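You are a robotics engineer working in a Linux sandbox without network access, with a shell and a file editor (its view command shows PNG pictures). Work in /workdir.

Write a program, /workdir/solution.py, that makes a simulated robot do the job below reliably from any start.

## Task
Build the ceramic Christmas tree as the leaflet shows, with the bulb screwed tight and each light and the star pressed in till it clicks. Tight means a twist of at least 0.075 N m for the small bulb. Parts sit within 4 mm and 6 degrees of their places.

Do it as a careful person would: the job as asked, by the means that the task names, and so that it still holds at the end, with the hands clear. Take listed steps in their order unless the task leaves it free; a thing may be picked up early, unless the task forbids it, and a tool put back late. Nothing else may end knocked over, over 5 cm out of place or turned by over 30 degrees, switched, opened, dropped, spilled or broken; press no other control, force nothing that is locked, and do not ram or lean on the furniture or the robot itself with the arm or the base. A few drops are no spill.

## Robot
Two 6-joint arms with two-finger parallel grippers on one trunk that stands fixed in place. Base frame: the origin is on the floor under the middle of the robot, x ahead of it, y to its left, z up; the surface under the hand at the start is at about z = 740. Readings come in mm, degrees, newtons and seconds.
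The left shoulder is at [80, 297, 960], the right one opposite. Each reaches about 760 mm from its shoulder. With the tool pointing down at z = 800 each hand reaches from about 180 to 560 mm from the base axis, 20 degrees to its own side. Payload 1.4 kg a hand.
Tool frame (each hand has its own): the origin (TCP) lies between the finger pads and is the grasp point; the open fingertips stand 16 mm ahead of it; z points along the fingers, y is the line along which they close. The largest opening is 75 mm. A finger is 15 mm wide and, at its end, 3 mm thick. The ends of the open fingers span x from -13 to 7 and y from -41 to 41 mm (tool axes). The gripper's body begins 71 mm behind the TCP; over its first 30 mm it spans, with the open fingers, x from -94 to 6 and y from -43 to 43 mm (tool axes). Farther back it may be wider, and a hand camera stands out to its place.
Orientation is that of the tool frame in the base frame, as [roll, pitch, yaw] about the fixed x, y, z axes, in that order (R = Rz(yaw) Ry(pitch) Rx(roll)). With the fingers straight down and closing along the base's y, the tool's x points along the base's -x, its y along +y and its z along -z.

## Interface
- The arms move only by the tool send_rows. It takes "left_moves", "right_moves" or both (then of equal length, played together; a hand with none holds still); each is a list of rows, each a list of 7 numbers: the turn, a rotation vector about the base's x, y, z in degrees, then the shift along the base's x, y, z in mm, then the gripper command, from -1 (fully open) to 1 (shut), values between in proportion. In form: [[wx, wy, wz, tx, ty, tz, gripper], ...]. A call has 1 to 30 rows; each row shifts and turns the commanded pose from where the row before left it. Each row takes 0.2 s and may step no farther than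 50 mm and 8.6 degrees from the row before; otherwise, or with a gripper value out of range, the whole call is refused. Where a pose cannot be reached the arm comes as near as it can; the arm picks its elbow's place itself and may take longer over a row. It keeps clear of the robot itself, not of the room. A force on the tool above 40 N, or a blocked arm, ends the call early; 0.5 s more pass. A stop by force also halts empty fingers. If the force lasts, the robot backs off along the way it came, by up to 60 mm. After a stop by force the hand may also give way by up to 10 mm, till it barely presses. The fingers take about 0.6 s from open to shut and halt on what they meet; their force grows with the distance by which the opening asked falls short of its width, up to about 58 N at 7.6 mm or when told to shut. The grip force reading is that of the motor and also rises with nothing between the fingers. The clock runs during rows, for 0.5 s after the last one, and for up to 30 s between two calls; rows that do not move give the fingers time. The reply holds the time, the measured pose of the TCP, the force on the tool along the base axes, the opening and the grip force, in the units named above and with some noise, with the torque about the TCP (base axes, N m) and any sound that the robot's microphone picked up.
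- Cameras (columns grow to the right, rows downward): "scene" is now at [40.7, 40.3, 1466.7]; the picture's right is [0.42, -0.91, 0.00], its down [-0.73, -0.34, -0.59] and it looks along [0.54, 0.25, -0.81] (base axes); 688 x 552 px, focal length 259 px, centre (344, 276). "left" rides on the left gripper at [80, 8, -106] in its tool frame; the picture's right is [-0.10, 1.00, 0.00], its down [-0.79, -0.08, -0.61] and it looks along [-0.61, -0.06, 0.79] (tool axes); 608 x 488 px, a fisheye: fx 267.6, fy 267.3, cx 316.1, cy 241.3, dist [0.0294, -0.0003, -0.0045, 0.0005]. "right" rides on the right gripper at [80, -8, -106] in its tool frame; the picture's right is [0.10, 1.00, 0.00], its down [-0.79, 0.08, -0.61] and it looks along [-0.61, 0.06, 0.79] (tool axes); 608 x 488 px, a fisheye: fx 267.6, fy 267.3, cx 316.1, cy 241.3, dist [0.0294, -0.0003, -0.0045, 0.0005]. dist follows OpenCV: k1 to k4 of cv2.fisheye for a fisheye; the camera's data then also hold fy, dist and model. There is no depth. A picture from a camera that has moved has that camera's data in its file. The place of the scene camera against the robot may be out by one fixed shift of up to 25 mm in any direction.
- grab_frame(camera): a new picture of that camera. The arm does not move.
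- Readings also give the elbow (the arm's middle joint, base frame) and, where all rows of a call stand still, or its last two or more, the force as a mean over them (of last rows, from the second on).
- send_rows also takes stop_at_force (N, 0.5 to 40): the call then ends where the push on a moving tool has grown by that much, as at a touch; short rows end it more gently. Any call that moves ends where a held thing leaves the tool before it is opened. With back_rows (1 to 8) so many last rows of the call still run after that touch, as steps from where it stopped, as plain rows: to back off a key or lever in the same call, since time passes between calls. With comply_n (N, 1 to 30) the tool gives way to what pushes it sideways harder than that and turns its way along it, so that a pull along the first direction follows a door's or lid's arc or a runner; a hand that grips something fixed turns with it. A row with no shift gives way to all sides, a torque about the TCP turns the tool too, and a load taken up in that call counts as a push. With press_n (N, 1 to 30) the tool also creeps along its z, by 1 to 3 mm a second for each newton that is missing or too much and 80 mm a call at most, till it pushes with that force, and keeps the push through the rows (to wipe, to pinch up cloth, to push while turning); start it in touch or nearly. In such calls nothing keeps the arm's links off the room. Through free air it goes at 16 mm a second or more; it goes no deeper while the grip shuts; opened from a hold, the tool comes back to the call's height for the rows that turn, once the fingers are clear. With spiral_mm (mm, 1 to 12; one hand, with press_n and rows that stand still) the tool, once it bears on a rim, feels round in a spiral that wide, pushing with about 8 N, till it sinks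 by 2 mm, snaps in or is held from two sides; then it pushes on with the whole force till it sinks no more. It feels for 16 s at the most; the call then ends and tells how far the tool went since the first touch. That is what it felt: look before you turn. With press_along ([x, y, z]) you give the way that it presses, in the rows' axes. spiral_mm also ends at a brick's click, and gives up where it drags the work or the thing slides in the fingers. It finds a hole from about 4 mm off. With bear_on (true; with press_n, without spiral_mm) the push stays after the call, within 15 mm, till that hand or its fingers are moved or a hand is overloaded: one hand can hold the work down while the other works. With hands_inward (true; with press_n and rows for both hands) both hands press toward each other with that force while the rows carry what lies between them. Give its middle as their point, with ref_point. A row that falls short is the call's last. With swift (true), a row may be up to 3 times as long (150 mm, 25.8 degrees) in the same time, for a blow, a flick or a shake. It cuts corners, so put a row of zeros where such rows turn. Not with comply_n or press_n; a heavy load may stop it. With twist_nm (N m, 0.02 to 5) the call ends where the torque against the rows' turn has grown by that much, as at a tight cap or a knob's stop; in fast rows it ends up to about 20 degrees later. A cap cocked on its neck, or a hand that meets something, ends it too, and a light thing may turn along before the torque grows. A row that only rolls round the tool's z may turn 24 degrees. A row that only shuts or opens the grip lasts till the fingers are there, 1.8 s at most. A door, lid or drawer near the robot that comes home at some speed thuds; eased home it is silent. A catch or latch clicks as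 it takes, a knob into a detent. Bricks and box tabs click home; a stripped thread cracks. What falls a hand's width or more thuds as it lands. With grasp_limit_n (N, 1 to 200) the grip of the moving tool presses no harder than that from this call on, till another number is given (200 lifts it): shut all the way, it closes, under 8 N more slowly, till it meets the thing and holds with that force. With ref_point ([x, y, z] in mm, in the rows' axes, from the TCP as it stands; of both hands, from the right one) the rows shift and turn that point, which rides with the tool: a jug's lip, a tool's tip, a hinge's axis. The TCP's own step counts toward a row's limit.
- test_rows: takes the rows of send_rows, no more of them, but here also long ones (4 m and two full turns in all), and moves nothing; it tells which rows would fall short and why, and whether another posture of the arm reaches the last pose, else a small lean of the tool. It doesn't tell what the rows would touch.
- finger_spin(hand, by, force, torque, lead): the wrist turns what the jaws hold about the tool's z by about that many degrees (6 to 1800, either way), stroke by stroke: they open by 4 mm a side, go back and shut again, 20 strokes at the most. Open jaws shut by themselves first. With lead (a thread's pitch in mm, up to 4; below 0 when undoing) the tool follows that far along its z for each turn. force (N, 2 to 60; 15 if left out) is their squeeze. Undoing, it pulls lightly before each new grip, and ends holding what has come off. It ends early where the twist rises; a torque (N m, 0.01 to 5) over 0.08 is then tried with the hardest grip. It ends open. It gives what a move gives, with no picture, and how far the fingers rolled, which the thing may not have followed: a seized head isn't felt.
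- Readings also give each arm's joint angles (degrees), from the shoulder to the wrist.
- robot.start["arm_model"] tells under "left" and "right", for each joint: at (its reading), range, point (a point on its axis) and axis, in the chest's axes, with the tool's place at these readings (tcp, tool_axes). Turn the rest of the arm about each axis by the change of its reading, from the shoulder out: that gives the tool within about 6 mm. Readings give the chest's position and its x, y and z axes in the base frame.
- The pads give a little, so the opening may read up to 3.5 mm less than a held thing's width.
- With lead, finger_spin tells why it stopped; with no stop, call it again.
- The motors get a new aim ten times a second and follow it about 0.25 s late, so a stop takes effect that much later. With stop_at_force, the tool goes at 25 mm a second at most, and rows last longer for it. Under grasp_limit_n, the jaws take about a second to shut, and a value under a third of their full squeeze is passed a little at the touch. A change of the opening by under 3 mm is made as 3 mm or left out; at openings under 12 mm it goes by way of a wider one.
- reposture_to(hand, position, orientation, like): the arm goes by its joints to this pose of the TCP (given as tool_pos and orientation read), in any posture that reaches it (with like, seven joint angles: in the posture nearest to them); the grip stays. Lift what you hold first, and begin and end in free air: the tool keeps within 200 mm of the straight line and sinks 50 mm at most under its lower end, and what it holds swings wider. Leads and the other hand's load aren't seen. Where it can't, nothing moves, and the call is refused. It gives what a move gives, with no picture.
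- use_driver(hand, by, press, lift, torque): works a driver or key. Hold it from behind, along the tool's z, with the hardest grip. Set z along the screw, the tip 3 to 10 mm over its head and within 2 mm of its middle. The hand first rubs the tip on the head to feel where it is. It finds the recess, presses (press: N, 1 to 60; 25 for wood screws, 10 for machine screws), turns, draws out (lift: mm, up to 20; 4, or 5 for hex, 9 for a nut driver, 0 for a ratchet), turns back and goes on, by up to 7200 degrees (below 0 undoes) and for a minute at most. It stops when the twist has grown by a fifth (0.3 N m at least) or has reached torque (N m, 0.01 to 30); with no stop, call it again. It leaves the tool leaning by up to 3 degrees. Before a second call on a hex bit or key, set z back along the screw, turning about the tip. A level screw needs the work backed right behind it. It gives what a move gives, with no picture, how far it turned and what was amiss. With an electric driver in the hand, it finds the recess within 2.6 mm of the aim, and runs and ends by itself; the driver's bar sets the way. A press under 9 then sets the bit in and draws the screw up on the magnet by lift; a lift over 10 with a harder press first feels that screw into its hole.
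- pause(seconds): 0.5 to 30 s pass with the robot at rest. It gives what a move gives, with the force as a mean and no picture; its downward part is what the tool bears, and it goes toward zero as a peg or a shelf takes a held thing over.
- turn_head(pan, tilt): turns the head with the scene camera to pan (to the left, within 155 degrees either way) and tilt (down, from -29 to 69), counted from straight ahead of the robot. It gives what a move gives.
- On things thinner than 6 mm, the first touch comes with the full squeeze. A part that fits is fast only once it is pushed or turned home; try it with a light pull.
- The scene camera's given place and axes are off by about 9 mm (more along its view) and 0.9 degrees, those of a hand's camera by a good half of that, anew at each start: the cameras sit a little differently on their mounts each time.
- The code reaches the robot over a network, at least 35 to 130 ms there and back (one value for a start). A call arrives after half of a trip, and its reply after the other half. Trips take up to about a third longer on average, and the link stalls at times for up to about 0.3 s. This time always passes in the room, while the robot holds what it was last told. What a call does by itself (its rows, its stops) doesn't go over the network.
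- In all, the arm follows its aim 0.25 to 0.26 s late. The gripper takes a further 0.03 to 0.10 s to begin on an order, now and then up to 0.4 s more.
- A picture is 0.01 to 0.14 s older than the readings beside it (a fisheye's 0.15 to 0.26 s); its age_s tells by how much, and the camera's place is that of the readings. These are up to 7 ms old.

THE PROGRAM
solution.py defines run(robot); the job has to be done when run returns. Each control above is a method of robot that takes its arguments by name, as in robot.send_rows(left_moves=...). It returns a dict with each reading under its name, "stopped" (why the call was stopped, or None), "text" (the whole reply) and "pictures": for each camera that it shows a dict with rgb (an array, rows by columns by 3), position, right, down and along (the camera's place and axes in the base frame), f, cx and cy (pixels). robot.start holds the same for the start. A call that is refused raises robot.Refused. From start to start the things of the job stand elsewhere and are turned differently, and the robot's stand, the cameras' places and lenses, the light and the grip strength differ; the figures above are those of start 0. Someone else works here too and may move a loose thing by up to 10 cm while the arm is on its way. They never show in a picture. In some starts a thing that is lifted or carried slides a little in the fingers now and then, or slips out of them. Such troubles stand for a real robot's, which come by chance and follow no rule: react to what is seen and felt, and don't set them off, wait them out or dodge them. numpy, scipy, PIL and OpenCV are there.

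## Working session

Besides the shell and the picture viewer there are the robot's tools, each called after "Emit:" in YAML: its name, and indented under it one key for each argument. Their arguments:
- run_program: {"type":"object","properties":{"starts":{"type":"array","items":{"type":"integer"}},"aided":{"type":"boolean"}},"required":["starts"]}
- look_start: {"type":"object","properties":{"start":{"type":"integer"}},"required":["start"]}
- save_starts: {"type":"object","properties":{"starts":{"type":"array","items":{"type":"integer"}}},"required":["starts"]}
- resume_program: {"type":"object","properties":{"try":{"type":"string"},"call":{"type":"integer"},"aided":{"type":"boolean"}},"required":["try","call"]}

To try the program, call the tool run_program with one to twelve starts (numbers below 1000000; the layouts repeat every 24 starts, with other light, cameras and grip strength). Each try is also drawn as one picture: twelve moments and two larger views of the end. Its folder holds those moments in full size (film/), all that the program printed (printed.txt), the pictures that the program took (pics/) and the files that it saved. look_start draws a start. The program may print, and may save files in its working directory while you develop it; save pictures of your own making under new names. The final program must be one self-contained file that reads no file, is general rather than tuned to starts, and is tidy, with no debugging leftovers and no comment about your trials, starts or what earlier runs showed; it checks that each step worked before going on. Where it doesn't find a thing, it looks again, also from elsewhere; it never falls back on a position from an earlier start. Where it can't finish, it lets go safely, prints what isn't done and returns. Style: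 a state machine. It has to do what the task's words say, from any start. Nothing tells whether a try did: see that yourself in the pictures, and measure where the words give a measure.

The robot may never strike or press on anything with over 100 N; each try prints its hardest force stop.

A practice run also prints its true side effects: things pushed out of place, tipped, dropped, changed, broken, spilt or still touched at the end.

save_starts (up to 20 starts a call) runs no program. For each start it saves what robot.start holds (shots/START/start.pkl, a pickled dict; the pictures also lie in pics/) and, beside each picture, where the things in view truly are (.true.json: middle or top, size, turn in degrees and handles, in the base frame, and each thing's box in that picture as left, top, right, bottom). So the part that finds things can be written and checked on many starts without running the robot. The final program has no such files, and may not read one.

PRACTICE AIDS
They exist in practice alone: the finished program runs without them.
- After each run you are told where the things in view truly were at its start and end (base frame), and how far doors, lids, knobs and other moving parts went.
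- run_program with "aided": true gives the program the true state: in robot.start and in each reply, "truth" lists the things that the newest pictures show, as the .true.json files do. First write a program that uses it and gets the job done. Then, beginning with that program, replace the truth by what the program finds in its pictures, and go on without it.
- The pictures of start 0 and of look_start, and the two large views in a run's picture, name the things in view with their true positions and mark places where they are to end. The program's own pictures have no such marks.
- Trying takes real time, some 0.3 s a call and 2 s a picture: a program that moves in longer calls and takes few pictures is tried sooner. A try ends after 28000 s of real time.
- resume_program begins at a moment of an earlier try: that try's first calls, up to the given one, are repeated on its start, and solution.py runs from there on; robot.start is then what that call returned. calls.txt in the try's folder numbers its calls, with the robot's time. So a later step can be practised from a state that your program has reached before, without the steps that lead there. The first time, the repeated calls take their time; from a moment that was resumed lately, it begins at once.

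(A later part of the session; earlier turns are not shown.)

```bash
cd /workdir/dev; cat src/25_view.py src/27_outline.py src/28_things.py
```

```text
# ---------------------------------------------------------------- pictures

class View:
    """One picture of a hand's fisheye camera, with the pose it was taken from."""

    def __init__(self, picture, arm):
        self.arm, self.rgb = arm, np.asarray(picture["rgb"], np.float32)
        self.focal = np.array([picture["f"], picture["fy"]], float)
        self.centre = np.array([picture["cx"], picture["cy"]], float)
        self.dist = np.array(picture["dist"], float)
        q = arm.inverse(arm.forward(arm.q)[0], picture_axes(picture) @ arm.lens_axes.T, arm.q)[0]
        self.bent = q + arm.bend(q, arm.drift) - YIELD * arm.effort()
        self.place()
        if arm.gains is None:
            arm.gains = white_balance(self)
        self.rgb = self.rgb * arm.gains

    def place(self, calibration=None):
        """Work out where tool and camera truly stood."""
        calibration = self.arm.calibration if calibration is None else calibration
        self.tool_at, self.tool_axes = self.arm.true_pose(self.bent, calibration)
        at, axes = self.arm.mount(calibration)
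        self.at, self.axes = self.tool_at + self.tool_axes @ at, self.tool_axes @ axes

    def stretch(self, angle):
        k, square = self.dist, angle * angle
        return 1 + square * (k[0] + square * (k[1] + square * (k[2] + square * k[3])))

    def project(self, points):
        local = (np.asarray(points, float) - self.at) @ self.axes
        radius = np.hypot(local[..., 0], local[..., 1])
        angle = np.minimum(np.arctan2(radius, local[..., 2]), 1.6)
        scale = angle * self.stretch(angle) / np.maximum(radius, 1e-9)
        return local[..., :2] * scale[..., None] * self.focal + self.centre

    def rays(self, pixels):
        flat = (np.asarray(pixels, float) - self.centre) / self.focal
        radius = np.linalg.norm(flat, axis=-1)
        angle = radius
        for _ in range(5):
            angle = radius / self.stretch(angle)
        scale = np.sin(angle) / np.maximum(radius, 1e-9)
        return np.concatenate([flat * scale[..., None], np.cos(angle)[..., None]], -1) @ self.axes.T

    def on_level(self, pixels, z):
        rays = self.rays(pixels)
        return self.at + rays * ((z - self.at[2]) / np.minimum(rays[..., 2], -1e-3))[..., None]

    def sample(self, points):
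        """Colours seen at an array (rows by columns) of points."""
        pixels = self.project(points).astype(np.float32)
        return cv2.remap(self.rgb, pixels[..., 0], pixels[..., 1], cv2.INTER_LINEAR)

    def plan(self, middle, reach, step):
        """The level through middle as seen from above, and the point under each of its pixels."""
        span = np.arange(-reach, reach + step / 2, step)
        points = np.stack([*np.meshgrid(span, span, indexing="ij"), np.zeros((len(span),) * 2)], -1) + middle
        return self.sample(points), points


def white_balance(view):
    """Gains that make the table a neutral grey."""
    patch = view.plan(np.array([480.0, 130.0, TABLE]), 180, 5)[0].reshape(-1, 3)
    level = patch.mean(1)
    grey = patch[(level > 90) & (level < 245) & (np.ptp(patch, axis=1) < 0.3 * level)]
    white = np.median(grey, 0) if len(grey) > 100 else np.ones(3)
    return (white.mean() / white).astype(np.float32)


def disc(radius, step, inner=0.0, sector=None):
    """Averaging kernel over a disc, a ring or a sixth of a ring."""
    half = int(np.ceil(radius / step))
    x, y = np.mgrid[-half:half + 1, -half:half + 1] * step
    r = np.hypot(x, y)
    weight = np.clip((radius - r) / step + 0.5, 0, 1) * np.clip((r - inner) / step + 0.5 + (inner == 0), 0, 1)
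    if sector is not None:
        weight = weight * (np.abs(wrap(np.degrees(np.arctan2(y, x)) - 60 * sector)) <= 30)
    return (weight / weight.sum()).astype(np.float32)


def peaks(score, points, least, apart):
    """Places of a map's local maxima, to a fraction of a pixel, strongest first."""
    top = (score >= cv2.dilate(score, np.ones((apart, apart), np.uint8))) & (score > least)
    top[:1], top[-1:], top[:, :1], top[:, -1:] = False, False, False, False
    found = []
    for i, j in sorted(zip(*np.nonzero(top)), key=lambda ij: -score[ij]):
        place = points[i, j].copy()
        for a, b in ((1, 0), (0, 1)):
            low, mid, high = score[i - a, j - b], score[i, j], score[i + a, j + b]
            place += (points[i + a, j + b] - points[i, j]) * 0.5 * (high - low) / max(2 * mid - low - high, 1e-6)
        found.append(place)
    return np.array(found).reshape(-1, 3)


# ---------------------------------------------------------------- outlines

def lathe(*profiles):
    """A round shape as convex pieces, each from a list of (distance along z, radius)."""
    angles = np.arange(32) * np.pi / 16
    return [np.array([(r * np.cos(a), r * np.sin(a), s) for s, r in profile for a in angles]) for profile in profiles]


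def star_point(angle):
    """One of the star's five points as a convex piece. The star's plane is that of x and z."""
    corners = [(0, 0), (angle - 36, 9.2), (angle, 20.5), (angle + 36, 9.2)]
    return np.array([(r * heading(a)[1], y, 36 + r * heading(a)[0]) for a, r in corners for y in (-3.5, 3.5)])


PEG = [(0, 2.0), (0.7, 2.45), (12, 2.45)]
LIGHT_BODY = [(11.5, 5.6), (14, 5.85), (23, 5.85), (26, 5.45), (29, 4.85), (32, 4.15), (35, 3.05), (38, 1.7), (40, 0.5)]
BULB_CAP = [(0, 4.6), (1, 5.5), (11, 5.5)]
BULB_GLASS = [(11, 7.0), (16, 9.2), (22, 10.7), (28, 11), (34, 10.4), (40, 8.6), (46, 6), (50, 3.8), (51, 2)]
STAR_NECK = [(11.5, 5.3), (28, 3.4)]
SOCKET = lathe([(-12.6, 7.3), (0, 7.3)])
WELL = lathe([(0, 20.3)])
SOCKET_HOLE = lathe([(-0.6, 2.9)])


def tint(rgb, colour):
    """How much of a colour each pixel holds."""
    red, green, blue = np.moveaxis(rgb, -1, 0)
    if colour == "red":
        return np.maximum(red - 1.45 * np.maximum(green, blue), 0)
    if colour == "yellow":
        return np.maximum(np.minimum(red, green) - blue - 0.9 * np.abs(red - green), 0)
    if colour == "gold":
        return np.maximum(np.minimum(red, green) - blue, 0)
    if colour == "blue":
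        return np.maximum(blue - np.maximum(red, green), 0)
    if colour == "green":
        return np.maximum(green - np.maximum(red, blue), 0)
    if colour == "cream":
        return np.minimum(blue + 3 * (red - blue), 3 * blue - red)
    return rgb.min(-1) * (1 if colour == "white" else -1)


def outline(view, shape, origin, axes=np.eye(3)):
    """Points on the outline of a shape in a picture, and the outward direction at each of them."""
    pieces = []
    for piece in shape:
        points = origin + piece @ axes.T
        hull = points[cv2.convexHull(view.project(points).astype(np.float32), returnPoints=False)[:, 0]]
        pieces.append((hull, view.project(hull)))
    samples, normals = [], []
    for hull, pixels in pieces:
        sides = np.roll(pixels, -1, 0) - pixels
        lengths = np.hypot(*sides.T) + 1e-9
        ends = np.cumsum(lengths)
        along = np.linspace(0, ends[-1], int(np.clip(ends[-1] / 1.5, 12, 90)), endpoint=False)
        k = np.searchsorted(ends, along)
        points = hull[k] + (np.roll(hull, -1, 0) - hull)[k] * (1 - (ends[k] - along) / lengths[k])[:, None]
        free = [all(cv2.pointPolygonTest(other.astype(np.float32), tuple(map(float, pixel)), True) < -0.3
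                    for _, other in pieces if other is not pixels) for pixel in view.project(points)]
        samples.append(points[free])
        normals.append((sides[k, ::-1] * [1, -1] / lengths[k, None])[free])
    return np.concatenate(samples), np.concatenate(normals)


def fit_edges(view, colour, points, normals, moves, rounds=4):
    """Shift an outline onto the edges of a colour by a blend of moves, each given at its full size.

    Returns the share of each move, the mean strength of the edges and the part of the outline that has one.
    """
    pixels = view.project(points)
    flows = [(view.project(points + move) - view.project(points - move)) / 2 for move in moves]
    flows = np.array([*flows, normals])
    spans = np.linalg.norm(flows, axis=2).max(1)
    size = np.array(view.rgb.shape[1::-1])
    low = np.clip(pixels.min(0) - 1.5 * spans.sum() - 8, 0, size - 8).astype(int)
    high = np.clip(pixels.max(0) + 1.5 * spans.sum() + 8, low + 8, size).astype(int)
    image = tint(view.rgb[low[1]:high[1], low[0]:high[0]], colour)
    best, size = np.zeros(len(flows)), np.ones(len(flows))
    for _ in range(rounds):
        counts = np.clip(np.ceil(size * spans / 1.3), 2, (12, 12, 5)[len(moves) - 1]).astype(int)
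        counts[-1] = 1
        smooth = cv2.GaussianBlur(image, (0, 0), np.clip(0.7 * (size * spans / counts).max(), 0.7, 3))
        axes = [np.linspace(-s, s, 2 * n + 1) for s, n in zip(size, counts)]
        grid = best + np.stack(np.meshgrid(*axes), -1).reshape(-1, len(flows))
        at = (pixels - low + np.tensordot(grid, flows, 1)).astype(np.float32)
        slope = -sum(cv2.remap(cv2.Scharr(smooth, -1, 1 - k, k, scale=1 / 32), at[..., 0], at[..., 1],
                               cv2.INTER_CUBIC) * normals[:, k] for k in range(2))
        score = (slope / np.sqrt(np.abs(slope) + 3)).mean(1)
        best, size, edges = grid[score.argmax()], 0.8 * size / np.maximum(counts, 2), slope[score.argmax()]
    return best[:-1], score.max(), (edges > 2.0).mean()


def sight(view, colour, shape, origin, reach, axes=np.eye(3), bare=np.inf):
    """Find a shape within reach of origin, across the line of sight. Returns its place and the edges' part.

    Only the lowest bare mm of the shape need to be in view.
    """
    across = frame_along(origin - view.at)[:, :2].T * reach
    points, normals = outline(view, shape, origin, axes)
    shown = (points - origin) @ axes[:, 2] < bare
    shares, _, part = fit_edges(view, colour, points[shown], normals[shown], across)
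    return origin + shares @ across, part


def sight_end(view, piece, origin, axes):
    """Find a held piece's lower end. A fit close by goes before one farther off, which may be of a thing behind."""
    for reach in (2, 4, 7, 12):
        place, part = sight(view, piece.end_colour, piece.end, origin, reach, axes, 12 if piece.kind == "bulb" else 9)
        if part > 0.6 and apart(place, origin) < reach:
            break
    return place, part


def crossing(first, a, second, b):
    """Where the bearings of two sighted places cross, at the height that the first view gives."""
    u, v = a - first.at, b - second.at
    return first.at + u * np.linalg.solve(np.array([u[:2], -v[:2]]).T, (second.at - first.at)[:2])[0]


# ---------------------------------------------------------------- things

BOARD_TOP = 758.4
BOARD_HOLES = np.array([(40.0 * i, -34.0 * j, 0.0) for i in range(3) for j in range(6 - i)])
BOARD_MIDDLE, BOARD_HALF = np.array([55.0, -84.0, 0.0]), np.array([85.0, 105.0])
STAR_HOLE = np.array([120.0, -34.0, 0.0])
PEG_LENGTH = 11.5
COLOURS = ("red", "yellow", "blue")
NAMES = {"bulb": "bulb", "star": "star", **{colour: colour + " light" for colour in COLOURS}}


def on_board(board, points):
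    """Points given from the board's first hole, in the base frame. A board is x, y and its turn."""
    return np.asarray(points, float) @ turn([0, 0, board[2]]).T + [board[0], board[1], BOARD_TOP]


def level_at(board, place, inset=0.0):
    """Height of what a thing lies on at a place: the board or the table."""
    local = (place - on_board(board, BOARD_MIDDLE)) @ turn([0, 0, board[2]])
    return BOARD_TOP if np.all(np.abs(local[:2]) < BOARD_HALF - inset) else TABLE


class Piece:
    """A light, the bulb or the star: the end of its peg or cap, and its axes, z toward its tip."""

    def __init__(self, kind, foot, axes):
        self.kind, self.foot, self.axes = kind, np.array(foot, float), axes
        self.view, self.score, self.part, self.quality = None, 0.0, 0.0, 0.0
        self.shape, self.end, self.length, self.radius, self.waist, self.droop = FORMS.get(kind, FORMS["light"])
        self.colour, self.end_colour = {"bulb": ("cream", "gold"), "star": ("yellow",) * 2}.get(kind, (kind,) * 2)
        self.name, self.weight = NAMES[kind], 0.0

    @classmethod
    def laid(cls, kind, middle, yaw, level, on_edge=False):
        """A piece that lies on a level with its tip toward yaw. The star may also rest on two of its points."""
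        piece = cls(kind, middle, np.eye(3))
        droop, height, roll = (-18.0, 16.9, 0) if on_edge else (piece.droop, piece.radius, 90)
        piece.axes = turn([0, 0, yaw]) @ turn([0, 90 + droop, 0]) @ turn([0, 0, roll])
        piece.foot = np.r_[middle[:2], level + height] - piece.waist * piece.axes[:, 2]
        return piece

    @classmethod
    def stood(cls, kind, mouth, yaw=0.0):
        """A piece that stands in a hole, which hides its peg."""
        piece = cls(kind, mouth - PEG_LENGTH * UP, turn([0, 0, yaw]))
        piece.shape = piece.shape[1:]
        return piece

    @property
    def middle(self):
        return self.foot + self.waist * self.axes[:, 2]

    @property
    def lying(self):
        return bool(self.axes[2, 2] < 0.5)

    @property
    def yaw(self):
        return bearing(self.axes[:, 2 if self.lying else 0])

    @property
    def width(self):
        """Its size between the fingers: a star that lies flat is taken by two of its points."""
        return 39.0 if self.kind == "star" and abs(self.axes[2, 1]) > 0.5 else 2 * self.radius

    def grasp(self, yaw, pitch, slide=0.0):
        """Pose of the tool that takes it, slide mm toward its tip. Where it lies, the fingers go down to its level."""
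        rotation, middle = attitude(yaw, pitch), self.middle + slide * self.axes[:, 2]
        if not self.lying:
            return middle - rotation @ ([0, 0, 10] if self.kind == "star" else [0.5, 0, 14]), rotation
        position = middle - rotation @ [np.clip(pitch / 5, 0, 6), 0, 16]
        position[2] = self.middle[2] - self.radius - (FINGER[:, :3] @ rotation[2] - FINGER[:, 3]).min()
        return position, rotation

    def bulk(self):
        """Balls that cover it, in its own axes."""
        if self.kind == "star":
            return balls(((0, 0, 3, 3), (0, 0, 52, 5), 7), ((-16, 0, 41, 5), (16, 0, 41, 5), 5),
                         ((-10, 0, 23, 5), (10, 0, 23, 5), 2))
        return balls(((0, 0, 2, self.radius / 2), (0, 0, self.waist - 5, self.radius), 4),
                     ((0, 0, self.waist, self.radius), (0, 0, self.length - 3, self.radius / 2), 5))


# Shape, shape of the lower end, length, radius, where the fingers take it, and how far its tip hangs when it lies.
FORMS = {"light": (lathe(PEG, LIGHT_BODY), lathe(PEG, [*LIGHT_BODY[:2], (17, 5.85)]), 40.0, 5.85, 19.5, 0.0),
         "bulb": (lathe(BULB_GLASS), lathe(BULB_CAP), 51.0, 11.0, 26.0, 4.0),
         "star": (lathe(PEG, STAR_NECK) + [star_point(72 * k) for k in range(5)], lathe(PEG, STAR_NECK),
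                  56.5, 3.5, 37.0, 2.0)}


class Tier:
    """The base or a tier of the tree: the middle of its foot and its axes, x toward its first socket."""

    def __init__(self, name, colour, count, ring, mouth, height, collar, shoulder, seat, weight):
        self.kind, self.name, self.colour, self.count, self.ring, self.mouth = "tier", name, colour, count, ring, mouth
        self.height, self.collar, self.shoulder, self.seat, self.weight = height, collar, shoulder, seat, weight
        self.foot, self.axes, self.level, self.stacked, self.filled = None, np.eye(3), TABLE, False, []
        self.width = 2 * collar

    @property
    def yaw(self):
        return bearing(self.axes[:, 0])

    @property
    def middle(self):
        """Where the fingers take it."""
        return self.foot + UP * (self.height - (2 if self.collar > 10 else 5))

    @property
    def berth(self):
        """The opening with which fingers come to it and leave it where it stands in the tree."""
        return min(75, self.width + 35)

    @property
    def clearance(self):
        """From how high it has to come down on its seat: the lowest tier passes over the bulb."""
        return 75 if self.colour == COLOURS[0] else 42

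    def grasp(self, yaw, pitch, slide=0.0):
        """Pose of the tool that takes it, slide mm higher. Fingers that reach far out take it with their ends."""
        rotation = attitude(yaw, pitch)
        return self.middle + slide * UP - rotation @ (PAD + [0, 0, 4 * (pitch > 70)]), rotation

    def at(self, place, sockets=1):
        """A copy that stands in the tree at a place with all its lights; with more sockets it covers any turn."""
        ghost = copy.copy(self)
        ghost.foot, ghost.count = np.r_[place[:2], self.seat], self.count * sockets
        ghost.filled = range(ghost.count)
        return ghost

    def mouths(self):
        """Mouths of the sockets, in its own axes."""
        return np.array([self.ring * heading(360 * k / self.count) + self.mouth * UP for k in range(self.count)])

    def socket(self, number):
        """Where the mouth of a socket lies."""
        return self.foot + self.axes @ self.mouths()[number]

    def fittings(self):
        """Balls that cover the sockets and the lights in them, in its own axes."""
        rows = [[*(mouth + rise * UP), radius] for k, mouth in enumerate(self.mouths())
                for rise, radius in [(-6, 9)] + [(4, 6), (12, 6), (19, 5), (25, 3.5)] * (k in self.filled)]
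        return np.array(rows).reshape(-1, 4)

    def bulk(self):
        rim = [[*((self.ring - 18) * heading(a) + 12 * UP), 12] for a in range(0, 360, 20)]
        return np.vstack([rim, [0, 0, 15, 15], self.fittings()])

    def distance(self, points):
        """About how far points lie from its body and collar."""
        r, z = np.hypot(*(points - self.foot)[:, :2].T), points[:, 2] - self.foot[2]
        wide, narrow, low, high = self.ring - 6, self.shoulder, 24, self.height - (13 if self.collar > 10 else 22)
        slope = ((r - wide) * (high - low) + (z - low) * (wide - narrow)) / np.hypot(high - low, wide - narrow)
        body = np.maximum(np.maximum(r - wide, z - high), slope)
        return np.maximum(np.minimum(body, np.maximum(r - self.collar, z - self.height)), -z)


class Scene:
    """What is known to stand on the table."""

    def __init__(self):
        self.board, self.leaflet, self.extent, self.pieces = None, None, None, []
        self.base = Tier("base", None, 0, 78.0, 0.0, 47.0, 27.0, 52.0, TABLE, 10.0)
        self.tiers = [Tier("large tier", "red", 6, 89.0, 23.2, 72.0, 25.0, 39.0, 775.0, 4.3),
                      Tier("middle tier", "yellow", 5, 67.0, 22.7, 66.0, 17.0, 31.0, 833.0, 2.5),
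                      Tier("small tier", "blue", 4, 46.5, 21.4, 82.0, 9.3, 14.0, 885.0, 1.5)]
        self.fitted, self.failures = [], []

    @property
    def top(self):
        """The topmost tier of the tree so far, or the base."""
        return [self.base, *[tier for tier in self.tiers if tier.stacked]][-1]

    @property
    def next_tier(self):
        return next(tier for tier in self.tiers if not tier.stacked)

    @property
    def parts(self):
        """How many parts have been put on the base."""
        return len(self.fitted) + sum(tier.stacked + len(tier.filled) for tier in self.tiers)

    def rounds(self):
        """The base and the tiers, as far as they have been found."""
        return [tier for tier in [self.base, *self.tiers] if tier.foot is not None]

    def loose(self, *kinds):
        return [piece for piece in self.pieces if piece.kind in kinds]

    def carry_along(self, tier):
        """The whole tree stands where this part of it does."""
        for thing in [self.base, *[tier for tier in self.tiers if tier.stacked], *self.fitted]:
            thing.foot[:2] = tier.foot[:2]

    def obstacles(self, *without):
        things = [t for t in self.rounds() + self.pieces + self.fitted * (self.base not in without) if t not in without]
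        boxes = STAND + [self.leaflet] * (self.leaflet is not None)
        if self.extent is None:
            return Obstacles(things, boxes + [UNSEEN])
        return Obstacles(things, boxes + [(on_board(self.board, BOARD_MIDDLE), self.board[2], BOARD_HALF)])

    def places(self):
        """Level places to lay a piece on: on the board first, then on the table among where things were seen."""
        places = list(on_board(self.board, [(x, y, 0) for x in (10, 55, 100) for y in (-150, -105, -60, -20)]))
        (near, right), (_, left) = self.extent
        table = [np.array([x, y, TABLE]) for x in np.arange(near + 20, 600, 45) for y in np.arange(right, left, 45)]
        table = [place for place in table if level_at(self.board, place, -35) == TABLE]
        return places + sorted(table, key=lambda place: apart(place, places[1]))


# Boxes that stand on the floor: the middle of the top, the turn and half the sides.
STAND = [(np.array([0.0, 0.0, 925.0]), 0.0, np.array([135.0, 350.0])),
         (np.array([0.0, 0.0, 885.0]), 0.0, np.array([178.0, 450.0]))]
UNSEEN = (np.array([500.0, 200.0, 825.0]), 0.0, np.array([400.0, 700.0]))


class Obstacles:
    """Things to keep clear of, and the balls of the other arm."""

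    def __init__(self, things, boxes, arm=NO_BALLS):
        self.things, self.boxes, self.arm = things, boxes, arm
        self.tiers = [t for t in things if isinstance(t, Tier)]
        self.balls = np.vstack([NO_BALLS] + [placed(t.fittings() if t in self.tiers else t.bulk(), t.foot, t.axes)
                                             for t in things])

    def plus(self, things=(), arm=NO_BALLS):
        return Obstacles([*self.things, *things], self.boxes, arm)

    def room(self, body):
        """The least distance between the given balls and anything else."""
        points = body[:, :3]
        distance = points[:, 2] - TABLE
        for top, yaw, half in self.boxes:
            local = (points - top) @ turn([0, 0, yaw])
            beyond = np.c_[np.abs(local[:, :2]) - half, local[:, 2]]
            outside = np.linalg.norm(np.maximum(beyond, 0), axis=1)
            distance = np.minimum(distance, outside + np.minimum(beyond.max(1), 0))
        for tier in self.tiers:
            distance = np.minimum(distance, tier.distance(points))
        return min((distance - body[:, 3]).min(), between(body, self.balls), between_arms(body, self.arm))


def between(first, second):
    """The least distance between two sets of balls."""
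    return (cdist(first[:, :3], second[:, :3]) - first[:, 3:] - second[:, 3]).min(initial=1000.0)


def between_arms(first, second):
    """The same for two arms, less the wide berth that wrists and forearms are given."""
    berth = np.maximum.outer(*[np.interp(body[:, 3], (43, 48), (0, 65)) for body in (first, second)])
    return (cdist(first[:, :3], second[:, :3]) - first[:, 3:] - second[:, 3] - berth).min(initial=1000.0)
```

```bash
cd /workdir/dev; cat src/50_find.py
```

```text
# ---------------------------------------------------------------- finding things

LEAST_TINT = {"red": 0.19, "yellow": 0.2, "blue": 0.24, "gold": 0.25, "green": 0.1}


def coloured(rgb, colour):
    """Which pixels are of a colour."""
    red, green, blue = np.moveaxis(rgb, -1, 0)
    top = rgb.max(-1) + 15
    if colour == "cream":
        return (top > 110) & (red - blue < 0.2 * top) & ((red - blue > 0.045 * top) | (top > 255))
    if colour == "gold":
        return (tint(rgb, "gold") > 0.15 * top) & (tint(rgb, "yellow") > 0.07 * top) & (red > green)
    return (tint(rgb, colour) > LEAST_TINT[colour] * top) & ((red > green) | (colour != "yellow"))


def patches(view, colour):
    """The pixels of each patch of a colour."""
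    mask = coloured(cv2.GaussianBlur(view.rgb, (0, 0), 0.8), colour).astype(np.uint8)
    mask = cv2.morphologyEx(mask, cv2.MORPH_CLOSE, np.ones((3, 3), np.uint8))
    count, labels, stats, _ = cv2.connectedComponentsWithStats(mask)
    return [np.argwhere(labels == k)[:, ::-1].astype(float) for k in range(1, count)
            if 12 < stats[k, cv2.CC_STAT_AREA] < 6000]


def on_table(place):
    return 170 < place[0] < 830 and -540 < place[1] < 950


def refine(view, piece, reach, swing):
    """The piece moved along what it rests on, by up to reach, and turned by up to swing, onto its edges."""
    points, normals = outline(view, piece.shape, piece.foot, piece.axes)
    moves = [[reach, 0, 0], [0, reach, 0]] + [np.cross(np.radians(swing) * UP, points - piece.middle)] * (swing > 0)
    shares, score, part = fit_edges(view, piece.colour, points, normals, np.broadcast_arrays(points, *moves)[1:])
    spin = turn(UP * swing * shares[-1])
    middle = piece.middle + np.r_[reach * shares[:2], 0]
    fitted = copy.copy(piece)
    fitted.foot, fitted.axes = middle + spin @ (piece.foot - piece.middle), spin @ piece.axes
    fitted.view, fitted.score, fitted.part = view, score, part
    fitted.quality = part ** 4 / np.linalg.norm(middle - view.at)
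    return fitted


def best_fit(view, guesses, reach, swing):
    """The best of the guesses, each laid onto the edges, or None if none has edges nearly all round."""
    fits = [refine(view, guess, reach, swing * (guess.lying or guess.kind == "star")) for guess in guesses]
    best = max(fits, key=lambda fit: fit.score)
    return refine(view, best, 1.5, 5 * (best.lying or best.kind == "star")) if best.part > 0.6 else None


def covered(view, piece):
    """How many pixels the piece would cover."""
    return cv2.contourArea(cv2.convexHull(view.project(piece.foot + piece.shape[-1] @ piece.axes.T).astype(np.float32)))


def loose_patches(view, scene, colour, others=()):
    """The patches of a colour near by, but for those of the tree and of other things: pixels, level and places."""
    known = [tier.socket(k) + 10 * UP for tier in scene.tiers for k in tier.filled]
    known = view.project(np.array(known + [piece.middle for piece in [*scene.fitted, *others]]).reshape(-1, 3))
    for pixels in patches(view, colour):
        level = level_at(scene.board, view.on_level(pixels.mean(0), BOARD_TOP + 6))
        points = view.on_level(pixels, level + 6)
        middle = points.mean(0)
        if on_table(middle) and np.linalg.norm(middle - view.at) < 520 and not np.any(cdist(known, pixels) < 5):
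            yield pixels, level, points


def lights_in(view, scene, colours=COLOURS):
    """The loose lights in a picture: lying on the table or the board, or standing in the board."""
    holes, found = on_board(scene.board, BOARD_HOLES), []
    for colour in colours:
        for pixels, level, points in loose_patches(view, scene, colour, scene.loose("star")):
            middle, yaw = points.mean(0), bearing(np.linalg.eigh(np.cov(points[:, :2].T))[1][:, 1])
            guesses = [Piece.laid(colour, middle - 2 * heading(way), way, level) for way in (yaw, yaw + 180)]
            waist = view.on_level(pixels.mean(0), BOARD_TOP + 11)
            guesses += [Piece.stood(colour, hole) for hole in holes if apart(hole, waist) < 9]
            if 0.45 < len(pixels) / covered(view, guesses[0]) < 2.4:
                found.append(best_fit(view, guesses, 4, 20))
    return [light for light in found if light is not None and light.part > 0.7]


def bulbs_in(view, scene):
    """What may be the bulb in a picture: a brass cap with cream glass beside it."""
    found = []
    for pixels in patches(view, "gold"):
        level = level_at(scene.board, view.on_level(pixels.mean(0), BOARD_TOP + 12))
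        points = view.on_level(pixels, level + 12)
        cap = points.mean(0)
        if not on_table(cap) or np.linalg.norm(cap - view.at) > 520 or not 3 < np.ptp(points, axis=0).max() < 24:
            continue
        yaws = np.arange(0, 360, 10)
        lanes = [[cap + s * heading(yaw) + side * heading(yaw + 90) for s in range(14, 38, 4)
                  for side in (-19, -4, 0, 4, 19)] for yaw in yaws]
        cream = coloured(view.sample(np.array(lanes)).reshape(len(yaws), -1, 5, 3).mean(1), "cream")
        score = cream[:, 1:4].sum(1) - cream[:, [0, 4]].sum(1)
        if score.max() >= 2:
            yaw = bearing(sum(heading(yaw) for yaw in yaws[score == score.max()]))
            found.append(best_fit(view, [Piece.laid("bulb", cap + 20 * heading(yaw), yaw, level)], 6, 20))
    return [bulb for bulb in found if bulb is not None and bulb.part > 0.75]


def stars_in(view, scene):
    """What may be the star in a picture: standing in the board or, once the yellow lights are gone, lying."""
    hole, found = on_board(scene.board, STAR_HOLE), []
    if np.linalg.norm(hole - view.at) < 450:
        found.append(best_fit(view, [Piece.stood("star", hole, yaw) for yaw in range(0, 180, 30)], 4, 20))
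    for pixels, level, points in loose_patches(view, scene, "yellow") if scene.tiers[-1].stacked else []:
        if 25 < np.ptp(points, axis=0).max() < 80:
            guesses = [Piece.laid("star", view.on_level(pixels.mean(0), level + height) + 4 * heading(yaw), yaw, level,
                                  on_edge) for on_edge, height in ((False, 5), (True, 16)) for yaw in range(0, 360, 24)]
            found += [star for star in [best_fit(view, guesses, 4, 15)] if star and star.part > 0.8]
    return [star for star in found if star is not None]


def gather(sightings):
    """Sightings of the same piece as one group, the best of each first."""
    groups = []
    for piece in sorted(sightings, key=lambda piece: -piece.quality):
        for group in groups:
            if apart(piece.middle, group[0].middle) < (24 if piece.kind == group[0].kind else 10):
                group += [piece] * (piece.kind == group[0].kind)
                break
        else:
            groups.append([piece])
    return groups


def solid(views, colour, level):
    """Map of how deep each place on a level lies inside things of a colour, by all pictures, and those places."""
    votes, step = 0, 4
    for view in views:
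        rgb, points = view.plan(np.array([500.0, 300.0, level]), 660, step)
        mask = cv2.morphologyEx(coloured(cv2.blur(rgb, (2, 2)), colour).astype(np.uint8), cv2.MORPH_CLOSE,
                                cv2.getStructuringElement(cv2.MORPH_ELLIPSE, (7, 7))) > 0
        near = np.linalg.norm(points - view.at, axis=2) < 650
        votes = votes + near * np.where(mask, 1.0, -1.5 * (rgb.min(2) > 95))
    x, y = points[..., 0], points[..., 1]
    inside = (votes > 0) & (x > 230) & (x < 900) & (y > -350) & (y < 900)
    return step * cv2.distanceTransform(inside.astype(np.uint8), cv2.DIST_L2, 5), points


def discs(views, colour, level, leaflet=None):
    """Middles and radii of the round things of a colour that cross a level, largest first."""
    depth, points = solid(views, colour, level)
    if leaflet is not None:
        local = (points - leaflet[0]) @ turn([0, 0, leaflet[1]])
        depth[(local[..., 0] > -leaflet[2][0] - 10) & (np.abs(local[..., 1]) < leaflet[2][1] + 100)] = 0
    found = []
    while depth.max() > 20:
        radius = depth.max()
        peak = points[np.unravel_index(depth.argmax(), depth.shape)]
        distance = np.linalg.norm(points - peak, axis=2)
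        found.append((points[(distance < 15) & (depth > radius - 4)].mean(0), radius))
        depth[distance < 1.3 * radius + 25] = 0
    return found


def find_leaflet(views):
    """The box that the leaflet stands in, from the straight front edge of the largest stretch of paper. Or None."""
    depth, points = solid(views, "cream", TABLE)
    _, labels, stats, _ = cv2.connectedComponentsWithStats((depth > 12).astype(np.uint8))
    for label in 1 + np.argsort(-stats[1:, cv2.CC_STAT_AREA]):
        columns = np.nonzero((labels == label).any(0))[0]
        front = points[(labels == label).argmax(0)[columns], columns]
        lines = [(yaw, np.abs((front - point) @ heading(yaw)) < 5) for yaw in range(-24, 25) for point in front[::8]]
        yaw, near = max(lines, key=lambda line: line[1].sum())
        along = front[near] @ heading(yaw + 90)
        if near.sum() > 45 and front[near, 0].mean() > 480:
            middle = (front[near] @ heading(yaw)).mean() + 134, (along.min() + along.max()) / 2, 1030
            return turn([0, 0, yaw]) @ middle, yaw, np.array([150, np.ptp(along) / 2 + 20])
    return None


def open_sockets(view, middle, reach):
    """Middles of the empty white sockets whose mouths lie about level with middle."""
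    step = 0.6
    rgb, points = view.plan(middle, reach, step)
    white = rgb.min(2)
    ring = np.array([cv2.filter2D(white, -1, disc(6.2, step, 4.2, k)) for k in range(6)])
    hole = cv2.filter2D(white, -1, disc(2.6, step))
    rough = (ring.min(0) - hole) / (ring.max(0) + 20)
    fine = (cv2.filter2D(white, -1, disc(6.0, step, 3.4)) - hole) / (ring.max(0) + 20)
    likely = (rough > 0.1) & (ring.min(0) > 90) & (ring.min(0) > 0.7 * ring.max(0))
    likely = cv2.dilate(likely.astype(np.uint8), np.ones((3, 3), np.uint8))
    return peaks(np.where(likely > 0, fine, 0).astype(np.float32), points, 0.12, 9)


def fit_tier(view, tier, reach):
    """Place a tier by its sockets and the lights in them, within reach of where it was. Returns how many were seen."""
    level = tier.foot[2] + tier.mouth
    marks = list(open_sockets(view, tier.foot + tier.mouth * UP, tier.ring + reach + 10))
    if tier.filled:
        for pixels in patches(view, tier.colour):
            guess = Piece.stood(tier.colour, view.on_level(pixels.mean(0), level + 12) - 11 * UP)
            if abs(apart(guess.foot, tier.foot) - tier.ring) < reach + 5 and len(pixels) > 0.6 * covered(view, guess):
                light = refine(view, guess, 4, 0)
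                marks += [np.r_[light.foot[:2], level]] * int(light.part > 0.7)
    marks, period, best = np.array(marks).reshape(-1, 3), 360 / tier.count, None
    for (a, b), half in itertools.product(itertools.permutations(marks, 2), np.radians([period / 2, period])):
        if abs(apart(a, b) / (2 * tier.ring * np.sin(half)) - 1) < 0.1:
            middle = (a + b) / 2 + cross(UP, b - a) / 2 / np.tan(half)
            yaw = tier.yaw + wrap(bearing(a - middle) - tier.yaw, period)
            radius = apart(a, middle)
            distance = cdist(marks, [middle + radius * heading(yaw + period * k) for k in range(tier.count)])
            near = distance.min(1) < 5
            merit = near.sum() - apart(middle, tier.foot) / 100 - abs(radius - tier.ring) / 10
            if apart(middle, tier.foot) < reach and (not best or merit > best[0]):
                best = merit, middle, yaw, view.project(marks[near]), distance.argmin(1)[near]
    if best is None:
        return 0
    _, middle, yaw, pixels, numbers = best

    def residual(x):
        mouths = tier.mouths()[numbers] @ turn([0, 0, x[3]]).T + x[:3]
        return np.r_[(view.project(mouths) - pixels).ravel() / 0.5, (x[2] - tier.level) / 2.5]

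    x, _ = least_squares(residual, [*middle[:2], tier.foot[2], yaw], np.full(4, 0.05))
    tier.foot, tier.axes = x[:3], turn([0, 0, x[3]])
    return len(numbers)


def fit_base(view, base, reach):
    """Place the base by the inner rim of its collar. Returns whether that was seen."""
    top = base.foot + base.height * UP
    points, normals = outline(view, WELL, top)
    shares, _, part = fit_edges(view, "dark", points, normals, [[reach, 0, 0], [0, reach, 0]])
    if part > 0.6:
        base.foot = base.foot + np.r_[reach * shares, 0]
    return part > 0.6


def pieces_in(view, scene, kind):
    if kind in COLOURS:
        return lights_in(view, scene, [kind])
    return bulbs_in(view, scene) if kind == "bulb" else stars_in(view, scene)


def find_again(view, scene, thing):
    """Place a thing anew by a close picture, also where it has been moved meanwhile. Returns whether it was seen."""
    if thing is scene.base:
        return fit_base(view, thing, 10) and fit_base(view, thing, 2)
    if isinstance(thing, Tier):
        return (fit_tier(view, thing, 20) or fit_tier(view, thing, 115)) and fit_tier(view, thing, 6) > 0
    if not thing.lying:
        foot, part = sight(view, thing.colour, thing.shape, thing.foot, 14, thing.axes)
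        if part > 0.7:
            thing.foot = foot
            return True
    others = [piece for piece in scene.loose(thing.kind) if piece is not thing]
    seen = [piece for piece in pieces_in(view, scene, thing.kind) if apart(piece.middle, thing.middle) < 130
            and all(apart(piece.middle, other.middle) > 20 for other in others)]
    if all(apart(piece.middle, thing.middle) > 12 for piece in seen):
        seen += [piece for piece in [best_fit(view, [thing], 8, 15)] if piece and piece.part > 0.8]
    if seen:
        nearest = min(seen, key=lambda piece: apart(piece.middle, thing.middle))
        thing.foot, thing.axes, thing.shape = nearest.foot, nearest.axes, nearest.shape
    return bool(seen)


def find_board(views, board):
    """The board as the picture with most of its holes shows it, near where it was."""
    middle = on_board(board, BOARD_MIDDLE)
    near = sorted(views, key=lambda view: np.linalg.norm(view.at - middle))[:4]
    matches = [match for match in [match_board(dark_holes(view, middle, 240)) for view in near] if match]
    return max(matches, key=lambda match: len(match[0]))[2] if matches else board


def nearest(views, thing):
    return sorted(views, key=lambda view: np.linalg.norm(view.at - thing.foot))[:4]


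def find_base(views, base, leaflet):
    """Place the base, unless it is hidden."""
    before = base.foot
    for middle, radius in sorted(discs(views, "cream", 758, leaflet), key=lambda disc: abs(disc[1] - 68)):
        base.foot = np.r_[middle[:2], TABLE]
        if 45 < radius < 85 and middle[1] < 650 and any(fit_base(view, base, 16) for view in nearest(views, base)):
            return
    base.foot = before


def find_tiers(views, scene):
    """Place the tiers that are still to be stacked: on the table, or on the tree if the next one has fallen there."""
    green, tree = discs(views, "green", 762, scene.leaflet), scene.base.foot
    for tier in [tier for tier in scene.tiers if not tier.stacked]:
        size = 0.78 * tier.ring
        places = [np.r_[middle[:2], TABLE] for middle, radius in sorted(green, key=lambda disc: abs(disc[1] - size))
                  if abs(radius - size) < 14 and (tree is None or apart(middle, tree) > 110)]
        if tree is not None and tier is scene.next_tier:
            places.append(np.r_[tree[:2], tier.seat])
        for place in places:
            tier.foot, tier.level = place, place[2]
            if any(fit_tier(view, tier, 30) > 1 for view in nearest(views, tier)):
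                break
        else:
            tier.foot = None


def find_pieces(views, scene):
    """List the loose pieces."""
    scene.pieces = []
    for kind in {"star", "bulb"} - {piece.kind for piece in scene.fitted}:
        groups = gather([piece for view in views for piece in pieces_in(view, scene, kind)])
        scene.pieces += [max(groups, key=len)[0]] if groups else []
    for group in gather([light for view in views for light in lights_in(view, scene)]):
        light = next((light for light in group if not light.lying and light.part > 0.9), group[0])
        free = all(apart(light.middle, tier.foot) > 0.8 * tier.ring for tier in scene.rounds()) and all(
            min(apart(light.foot, star.foot), apart(light.middle, star.foot)) > 20 for star in scene.loose("star"))
        if free and (len(group) > 1 or light.part > 0.85):
            scene.pieces.append(light)


def take_stock(scene, views):
    """Fill the scene with what a set of pictures shows. The tree itself is looked at from close by, as work goes on."""
    scene.board, scene.leaflet = find_board(views, scene.board), scene.leaflet or find_leaflet(views)
    if scene.top is scene.base:
        find_base(views, scene.base, scene.leaflet)
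    find_tiers(views, scene)
    find_pieces(views, scene)
    if scene.extent is None:
        corners = on_board(scene.board, BOARD_MIDDLE + [(*(BOARD_HALF * [i, j]), 0) for i in (-1, 1) for j in (-1, 1)])
        seen = np.vstack([corners, *[thing.foot for thing in scene.rounds() + scene.pieces]])
        scene.extent = seen[:, :2].min(0), seen[:, :2].max(0)
```

```bash
cd /workdir/dev; cat src/55_plan.py
```

```text
# ---------------------------------------------------------------- planning

Grasp = collections.namedtuple("Grasp", "arm yaw pitch gap slide", defaults=[0.0])
Stroke = collections.namedtuple("Stroke", "arm pose pull")
# Pitches of the right hand as it sets a piece in upright. The higher tiers leave less room beside the left hand.
SETTING_PITCHES = {"bulb": (55,), "red": (55, 65, 50), "yellow": (55, 65, 50), "blue": (65,), "star": (55,)}
HOLDING_PITCH = 25
RISE = 45.0


def fits(arm, pose, gap, obstacles, rise=RISE, spare=3.0):
    """Whether an arm can come straight down on a pose, with room to spare. With under none, a finger may brush."""
    position, rotation = pose
    if np.linalg.norm(position - rotation @ [44, 0, 240] - arm.foot) > 600:
        return False
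    hand = arm.hand(position + 4 * UP, rotation, gap)
    hand[2 * len(FINGER):, 3] += max(2 * spare, 4 - spare)
    if obstacles.room(hand) < spare:
        return False
    low = arm.solve(position, rotation, spare=max(spare + 1, 1.5))
    high = None if low is None else arm.solve(position + rise * UP, rotation, low, spare=max(spare + 1, 1.5))
    return high is not None and min(obstacles.room(arm.body(high, gap)), obstacles.room(arm.body(low)[-6:])) > 8


def holding(thing, grasp):
    """A grasp with its heading counted from that of the piece as it would lie: the fingers pull it square."""
    if isinstance(thing, Tier):
        return grasp
    if not thing.lying:
        return grasp._replace(yaw=0, pitch=grasp.pitch - 90)
    return grasp._replace(yaw=90 * round((grasp.yaw - thing.yaw) / 90))


def laying(laid, hold):
    """Pose of the tool that lays a piece down."""
    position, rotation = laid.grasp(laid.yaw + hold.yaw, max(hold.pitch, -35), hold.slide)
    return position + (1.0 + 0.3 * max(-35 - hold.pitch, 0)) * UP, rotation


class Planner:
    """Chooses grasps and places."""

    def __init__(self, scene, left, right):
        self.scene, self.left, self.right = scene, left, right
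        self.holder = NO_BALLS

    def settle(self, place, station):
        """Keep the room free that the left arm takes up while it holds the tiers down."""
        poses = [tier.at(place).grasp(station + 90, HOLDING_PITCH) for tier in self.scene.tiers]
        self.holder = np.vstack([self.left.body(self.left.solve(*pose), 50) for pose in poses])

    def workable(self, thing, grasps, obstacles, spare=3.0):
        """Those grasps that have room and have not failed on a thing that lay just so."""
        failed = [grasp for place, grasp in self.scene.failures if apart(place, thing.middle) < 10]
        for grasp in grasps:
            if not any(grasp.arm is old.arm and grasp.pitch == old.pitch and abs(wrap(grasp.yaw - old.yaw)) < 10
                       for old in failed):
                if fits(grasp.arm, thing.grasp(grasp.yaw, grasp.pitch, grasp.slide), grasp.gap, obstacles, spare=spare):
                    yield grasp

    def for_setting(self, piece, obstacles):
        """A grasp with which the right hand can set the piece in, or None."""
        pitches, gap = SETTING_PITCHES[piece.kind], piece.width + 17
        if piece.lying:
            ways = [(piece.yaw, pitch - 90 + 18 * (piece.axes[2, 2] > 0.2)) for pitch in pitches if pitch >= 55]
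        elif piece.kind == "star":
            ways = [(piece.yaw + way + skew, pitches[0]) for skew in either_way(15, 30) for way in (0, 180)]
            gap = 40
        else:
            ways = [(bearing(piece.foot - self.right.foot) + side, pitch)
                    for pitch in pitches for side in either_way(25, 50, 75)]
        for grasp in self.workable(piece, [Grasp(self.right, *way, gap) for way in ways], obstacles):
            position, rotation = piece.grasp(grasp.yaw, grasp.pitch)
            angles = [self.right.solve(position + rise * UP, rotation) for rise in (0, RISE)]
            if all(q is not None and between_arms(self.right.body(q, 50), self.holder) > 35 for q in angles):
                return grasp
        return None

    def for_moving(self, piece, obstacles, easy=False):
        """Grasps with which the piece can be lifted and laid down, the better first."""
        arms = sorted((self.left, self.right), key=lambda arm: apart(arm.foot, piece.foot))
        width, pitches = piece.width, (10, 25, -10, 35, 45, -25, -35)

        def lengthwise(gap, skews=(0,), slides=(0,), pitches=pitches):
            return [Grasp(arm, piece.yaw + way + skew, pitch, gap + 0.2 * abs(skew), slide) for skew in skews
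                    for slide in slides for pitch in pitches for arm in arms for way in (0, 180)]

        if not piece.lying:
            sideways = [Grasp(arm, bearing(piece.foot - arm.foot) + side, pitch, 28)
                        for arm in arms for pitch in (50, 45) for side in either_way(25, 50, 75)]
            yield from self.workable(piece, sideways, obstacles)
            return
        yield from self.workable(piece, lengthwise(width + 17) + lengthwise(width + 10, either_way(15)), obstacles)
        if not easy and piece.kind != "star":
            endwise = lengthwise(piece.length - 2, (90,), pitches=(*pitches, 50))
            askew = lengthwise(width + 10, either_way(15, 30), either_way(7), (*pitches, 50))
            by_peg = lengthwise(13, either_way(15), (-14,)) * (piece.kind in COLOURS)
            for spare in (3.0, 1.0, -1.5):
                yield from self.workable(piece, endwise + askew + by_peg, obstacles, spare)

    def resting_places(self, piece, obstacles, ready=True):
        """The piece laid in free places: ready for the right hand to set it in, or else just easy to take again."""
        for place in self.scene.places():
            if obstacles.room(np.array([[*place[:2], place[2] + 48, 0]])) > 44:
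                yaws = bearing(place - self.right.foot) + np.array([-90, 90, -70, 70, -105, 105])
                for yaw in yaws if ready else range(0, 360, 90):
                    laid = Piece.laid(piece.kind, place, yaw, place[2])
                    if between(placed(laid.bulk(), laid.foot, laid.axes), obstacles.balls) > 24:
                        if self.for_setting(laid, obstacles) if ready else any(self.for_moving(laid, obstacles, True)):
                            yield laid

    def place_for(self, piece, grasps, later=()):
        """One of the grasps, and a place to lay the piece that stays handy once the later things stand. Or None.

        The last few places that are ready for setting are kept for pieces that are due at once.
        """
        now = self.scene.obstacles(piece)
        then = now.plus(later)
        ready = list(self.resting_places(piece, then))
        aside = (laid for laid in self.resting_places(piece, then, False)
                 if all(apart(laid.middle, other.middle) > 60 for other in [piece, *ready]))
        scarce = later and len({tuple(laid.middle.round()) for laid in ready}) < 4
        for places in (aside, ready) if scarce else (ready, aside):
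            for grasp in grasps:
                places, fresh = itertools.tee(places)
                for laid in fresh:
                    if fits(grasp.arm, laying(laid, grasp), grasp.gap, now):
                        return grasp, laid
        return None

    def detour(self, piece, later=()):
        """A grasp on a piece and a better place for it, or None."""
        grasps = itertools.islice(self.for_moving(piece, self.scene.obstacles(piece)), 8)
        holds = {holding(piece, grasp): grasp for grasp in list(grasps)[::-1]}
        choice = holds and self.place_for(piece, list(holds)[::-1], later)
        return (holds[choice[0]], choice[1]) if choice else None

    def stroke(self, piece):
        """How shut fingers, laid flat on a piece that lies too far off to be taken, can roll it nearer. Or None."""
        obstacles = self.scene.obstacles(piece)
        arm = min((self.left, self.right), key=lambda arm: apart(arm.foot, piece.middle))
        out = heading(bearing(piece.middle - arm.foot))
        for beyond, pitch, spin in itertools.product((24, 19, 14, 9), (55, 60), (90, -90)):
            rotation = attitude(bearing(out), pitch) @ turn([0, 0, spin])
            position, pull = piece.middle + beyond * out - rotation @ [3, 0, 16], -1.4 * beyond * out
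            if apart(arm.foot, piece.middle) > 650 and all(
                    fits(arm, (at, rotation), 0, obstacles, spare=0.5) for at in (position, position + pull)):
                return Stroke(arm, (position, rotation), pull)
        return None

    def hindered(self, piece, later):
        """Whether a piece had better be moved before the later things stand."""
        now = self.scene.obstacles(piece)
        then = now.plus(later)
        best = list(itertools.islice(self.for_moving(piece, now), 1))
        return not (self.for_setting(piece, then) or any(self.for_moving(piece, then, easy=True))
                    or any(self.workable(piece, best, then)))

    def for_carrying(self, tier, foot, yaw, pitches=(20, 30, 10, 40, 50), spare=3.0):
        """A grasp on a tier or the base, and a heading near yaw at which it can be set on a place. Or None."""
        arm, goal = self.left, copy.copy(tier)
        goal.foot, obstacles = foot, self.scene.obstacles(tier)
        grasps = [Grasp(arm, bearing(tier.foot - arm.foot) + side, pitch, 75)
                  for pitch in pitches for side in either_way(20, 45)]
        for grasp in self.workable(tier, grasps, obstacles, spare):
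            for side in either_way(20, 40, 60):
                if fits(arm, goal.grasp(yaw + side, grasp.pitch), 60, obstacles, tier.clearance, spare):
                    return grasp, yaw + side
        return None

    def for_drawing(self, tier):
        """A grasp on a far tier, a heading, and a free place nearer to the arm on which to set it. Or None."""
        obstacles, out = self.scene.obstacles(tier), bearing(tier.foot - self.left.foot)
        rim = np.array([[*((tier.ring + 7) * heading(a) + 25 * UP), 0] for a in range(0, 360, 20)])
        for spare, back, side in itertools.product((3.0, 0.5), (130, 100, 70, 40), either_way(30)):
            place = np.r_[(tier.foot - back * heading(out + side))[:2], TABLE]
            if obstacles.room(rim + [*place, 0]) > 15:
                carry = self.for_carrying(tier, place, out, (55, 60, 65, 70, 74, 78), spare)
                if carry:
                    return *carry, place
        return None

    def station(self, place, obstacles):
        """Bearing from a tree at this place on which the right hand can set in all lights and the star, or None."""
        for station in bearing(self.right.foot - place) + np.array(either_way(10, 20, 30)):
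            poses = [(self.left, np.r_[place[:2], 820], attitude(bearing(place - self.left.foot)))]
            for tier in self.scene.tiers:
                ghost = tier.at(place)
                mouth = ghost.foot + tier.mouth * UP + tier.ring * heading(station)
                poses += [(self.left, *ghost.grasp(station + 90 + turn_by, HOLDING_PITCH))
                          for turn_by in (0, 360 / tier.count)]
                poses += [(self.right, *Piece.stood(tier.colour, mouth).grasp(station + 180, pitch))
                          for pitch in SETTING_PITCHES[tier.colour][:2]]
            star = Piece.stood("star", ghost.foot + ghost.height * UP)
            poses.append((self.right, *star.grasp(station + 180, SETTING_PITCHES["star"][0])))
            if all(fits(arm, pose, 60, obstacles, 32) for arm, *pose in poses):
                return station
        return None

    def site(self):
        """The nearest place for the base at which both arms can do all their work, and its station. Or None."""
        scene, base = self.scene, self.scene.base
        fixed = scene.obstacles(base, *[piece for piece in scene.pieces if piece.kind != "star"])

        def cost(place):
            return apart(place, base.foot) + 40 * len(self.in_the_way(place))

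        for step, margin in ((12, 1.0), (7, 0.4)):
            grid = [base.foot + [x, y, 0] for x in np.arange(-28, 15) * step for y in np.arange(-28, 23) * step]
            for place in sorted((place for place in grid if apart(place, base.foot) < 250), key=cost):
                moved = margin * (apart(place, base.foot) > 1)
                rim = np.array([[*place[:2], 790, 0]]) + [[*(85 * heading(a)), 0] for a in range(0, 360, 15)]
                near, far = apart(place, self.left.foot), apart(place, self.right.foot)
                if 320 + 10 * moved < near < 452 - 12 * moved and far < 660 - 15 * moved:
                    if not moved or min(fixed.room(rim - [0, 0, 28, 0]), fixed.room(rim) - 10) > 15 * margin:
                        station = self.station(place, fixed)
                        if station is not None:
                            return place, station
        return None

    def in_the_way(self, place):
        """The pieces that the base would come near on its way to a place."""
        start = self.scene.base.foot
        way = np.linspace(start, place, 8)[:, :2]
        return [piece for piece in self.scene.pieces if apart(place, start) > 1
                and cdist(way, placed(piece.bulk(), piece.foot, piece.axes)[:, :2]).min() < 90]
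```

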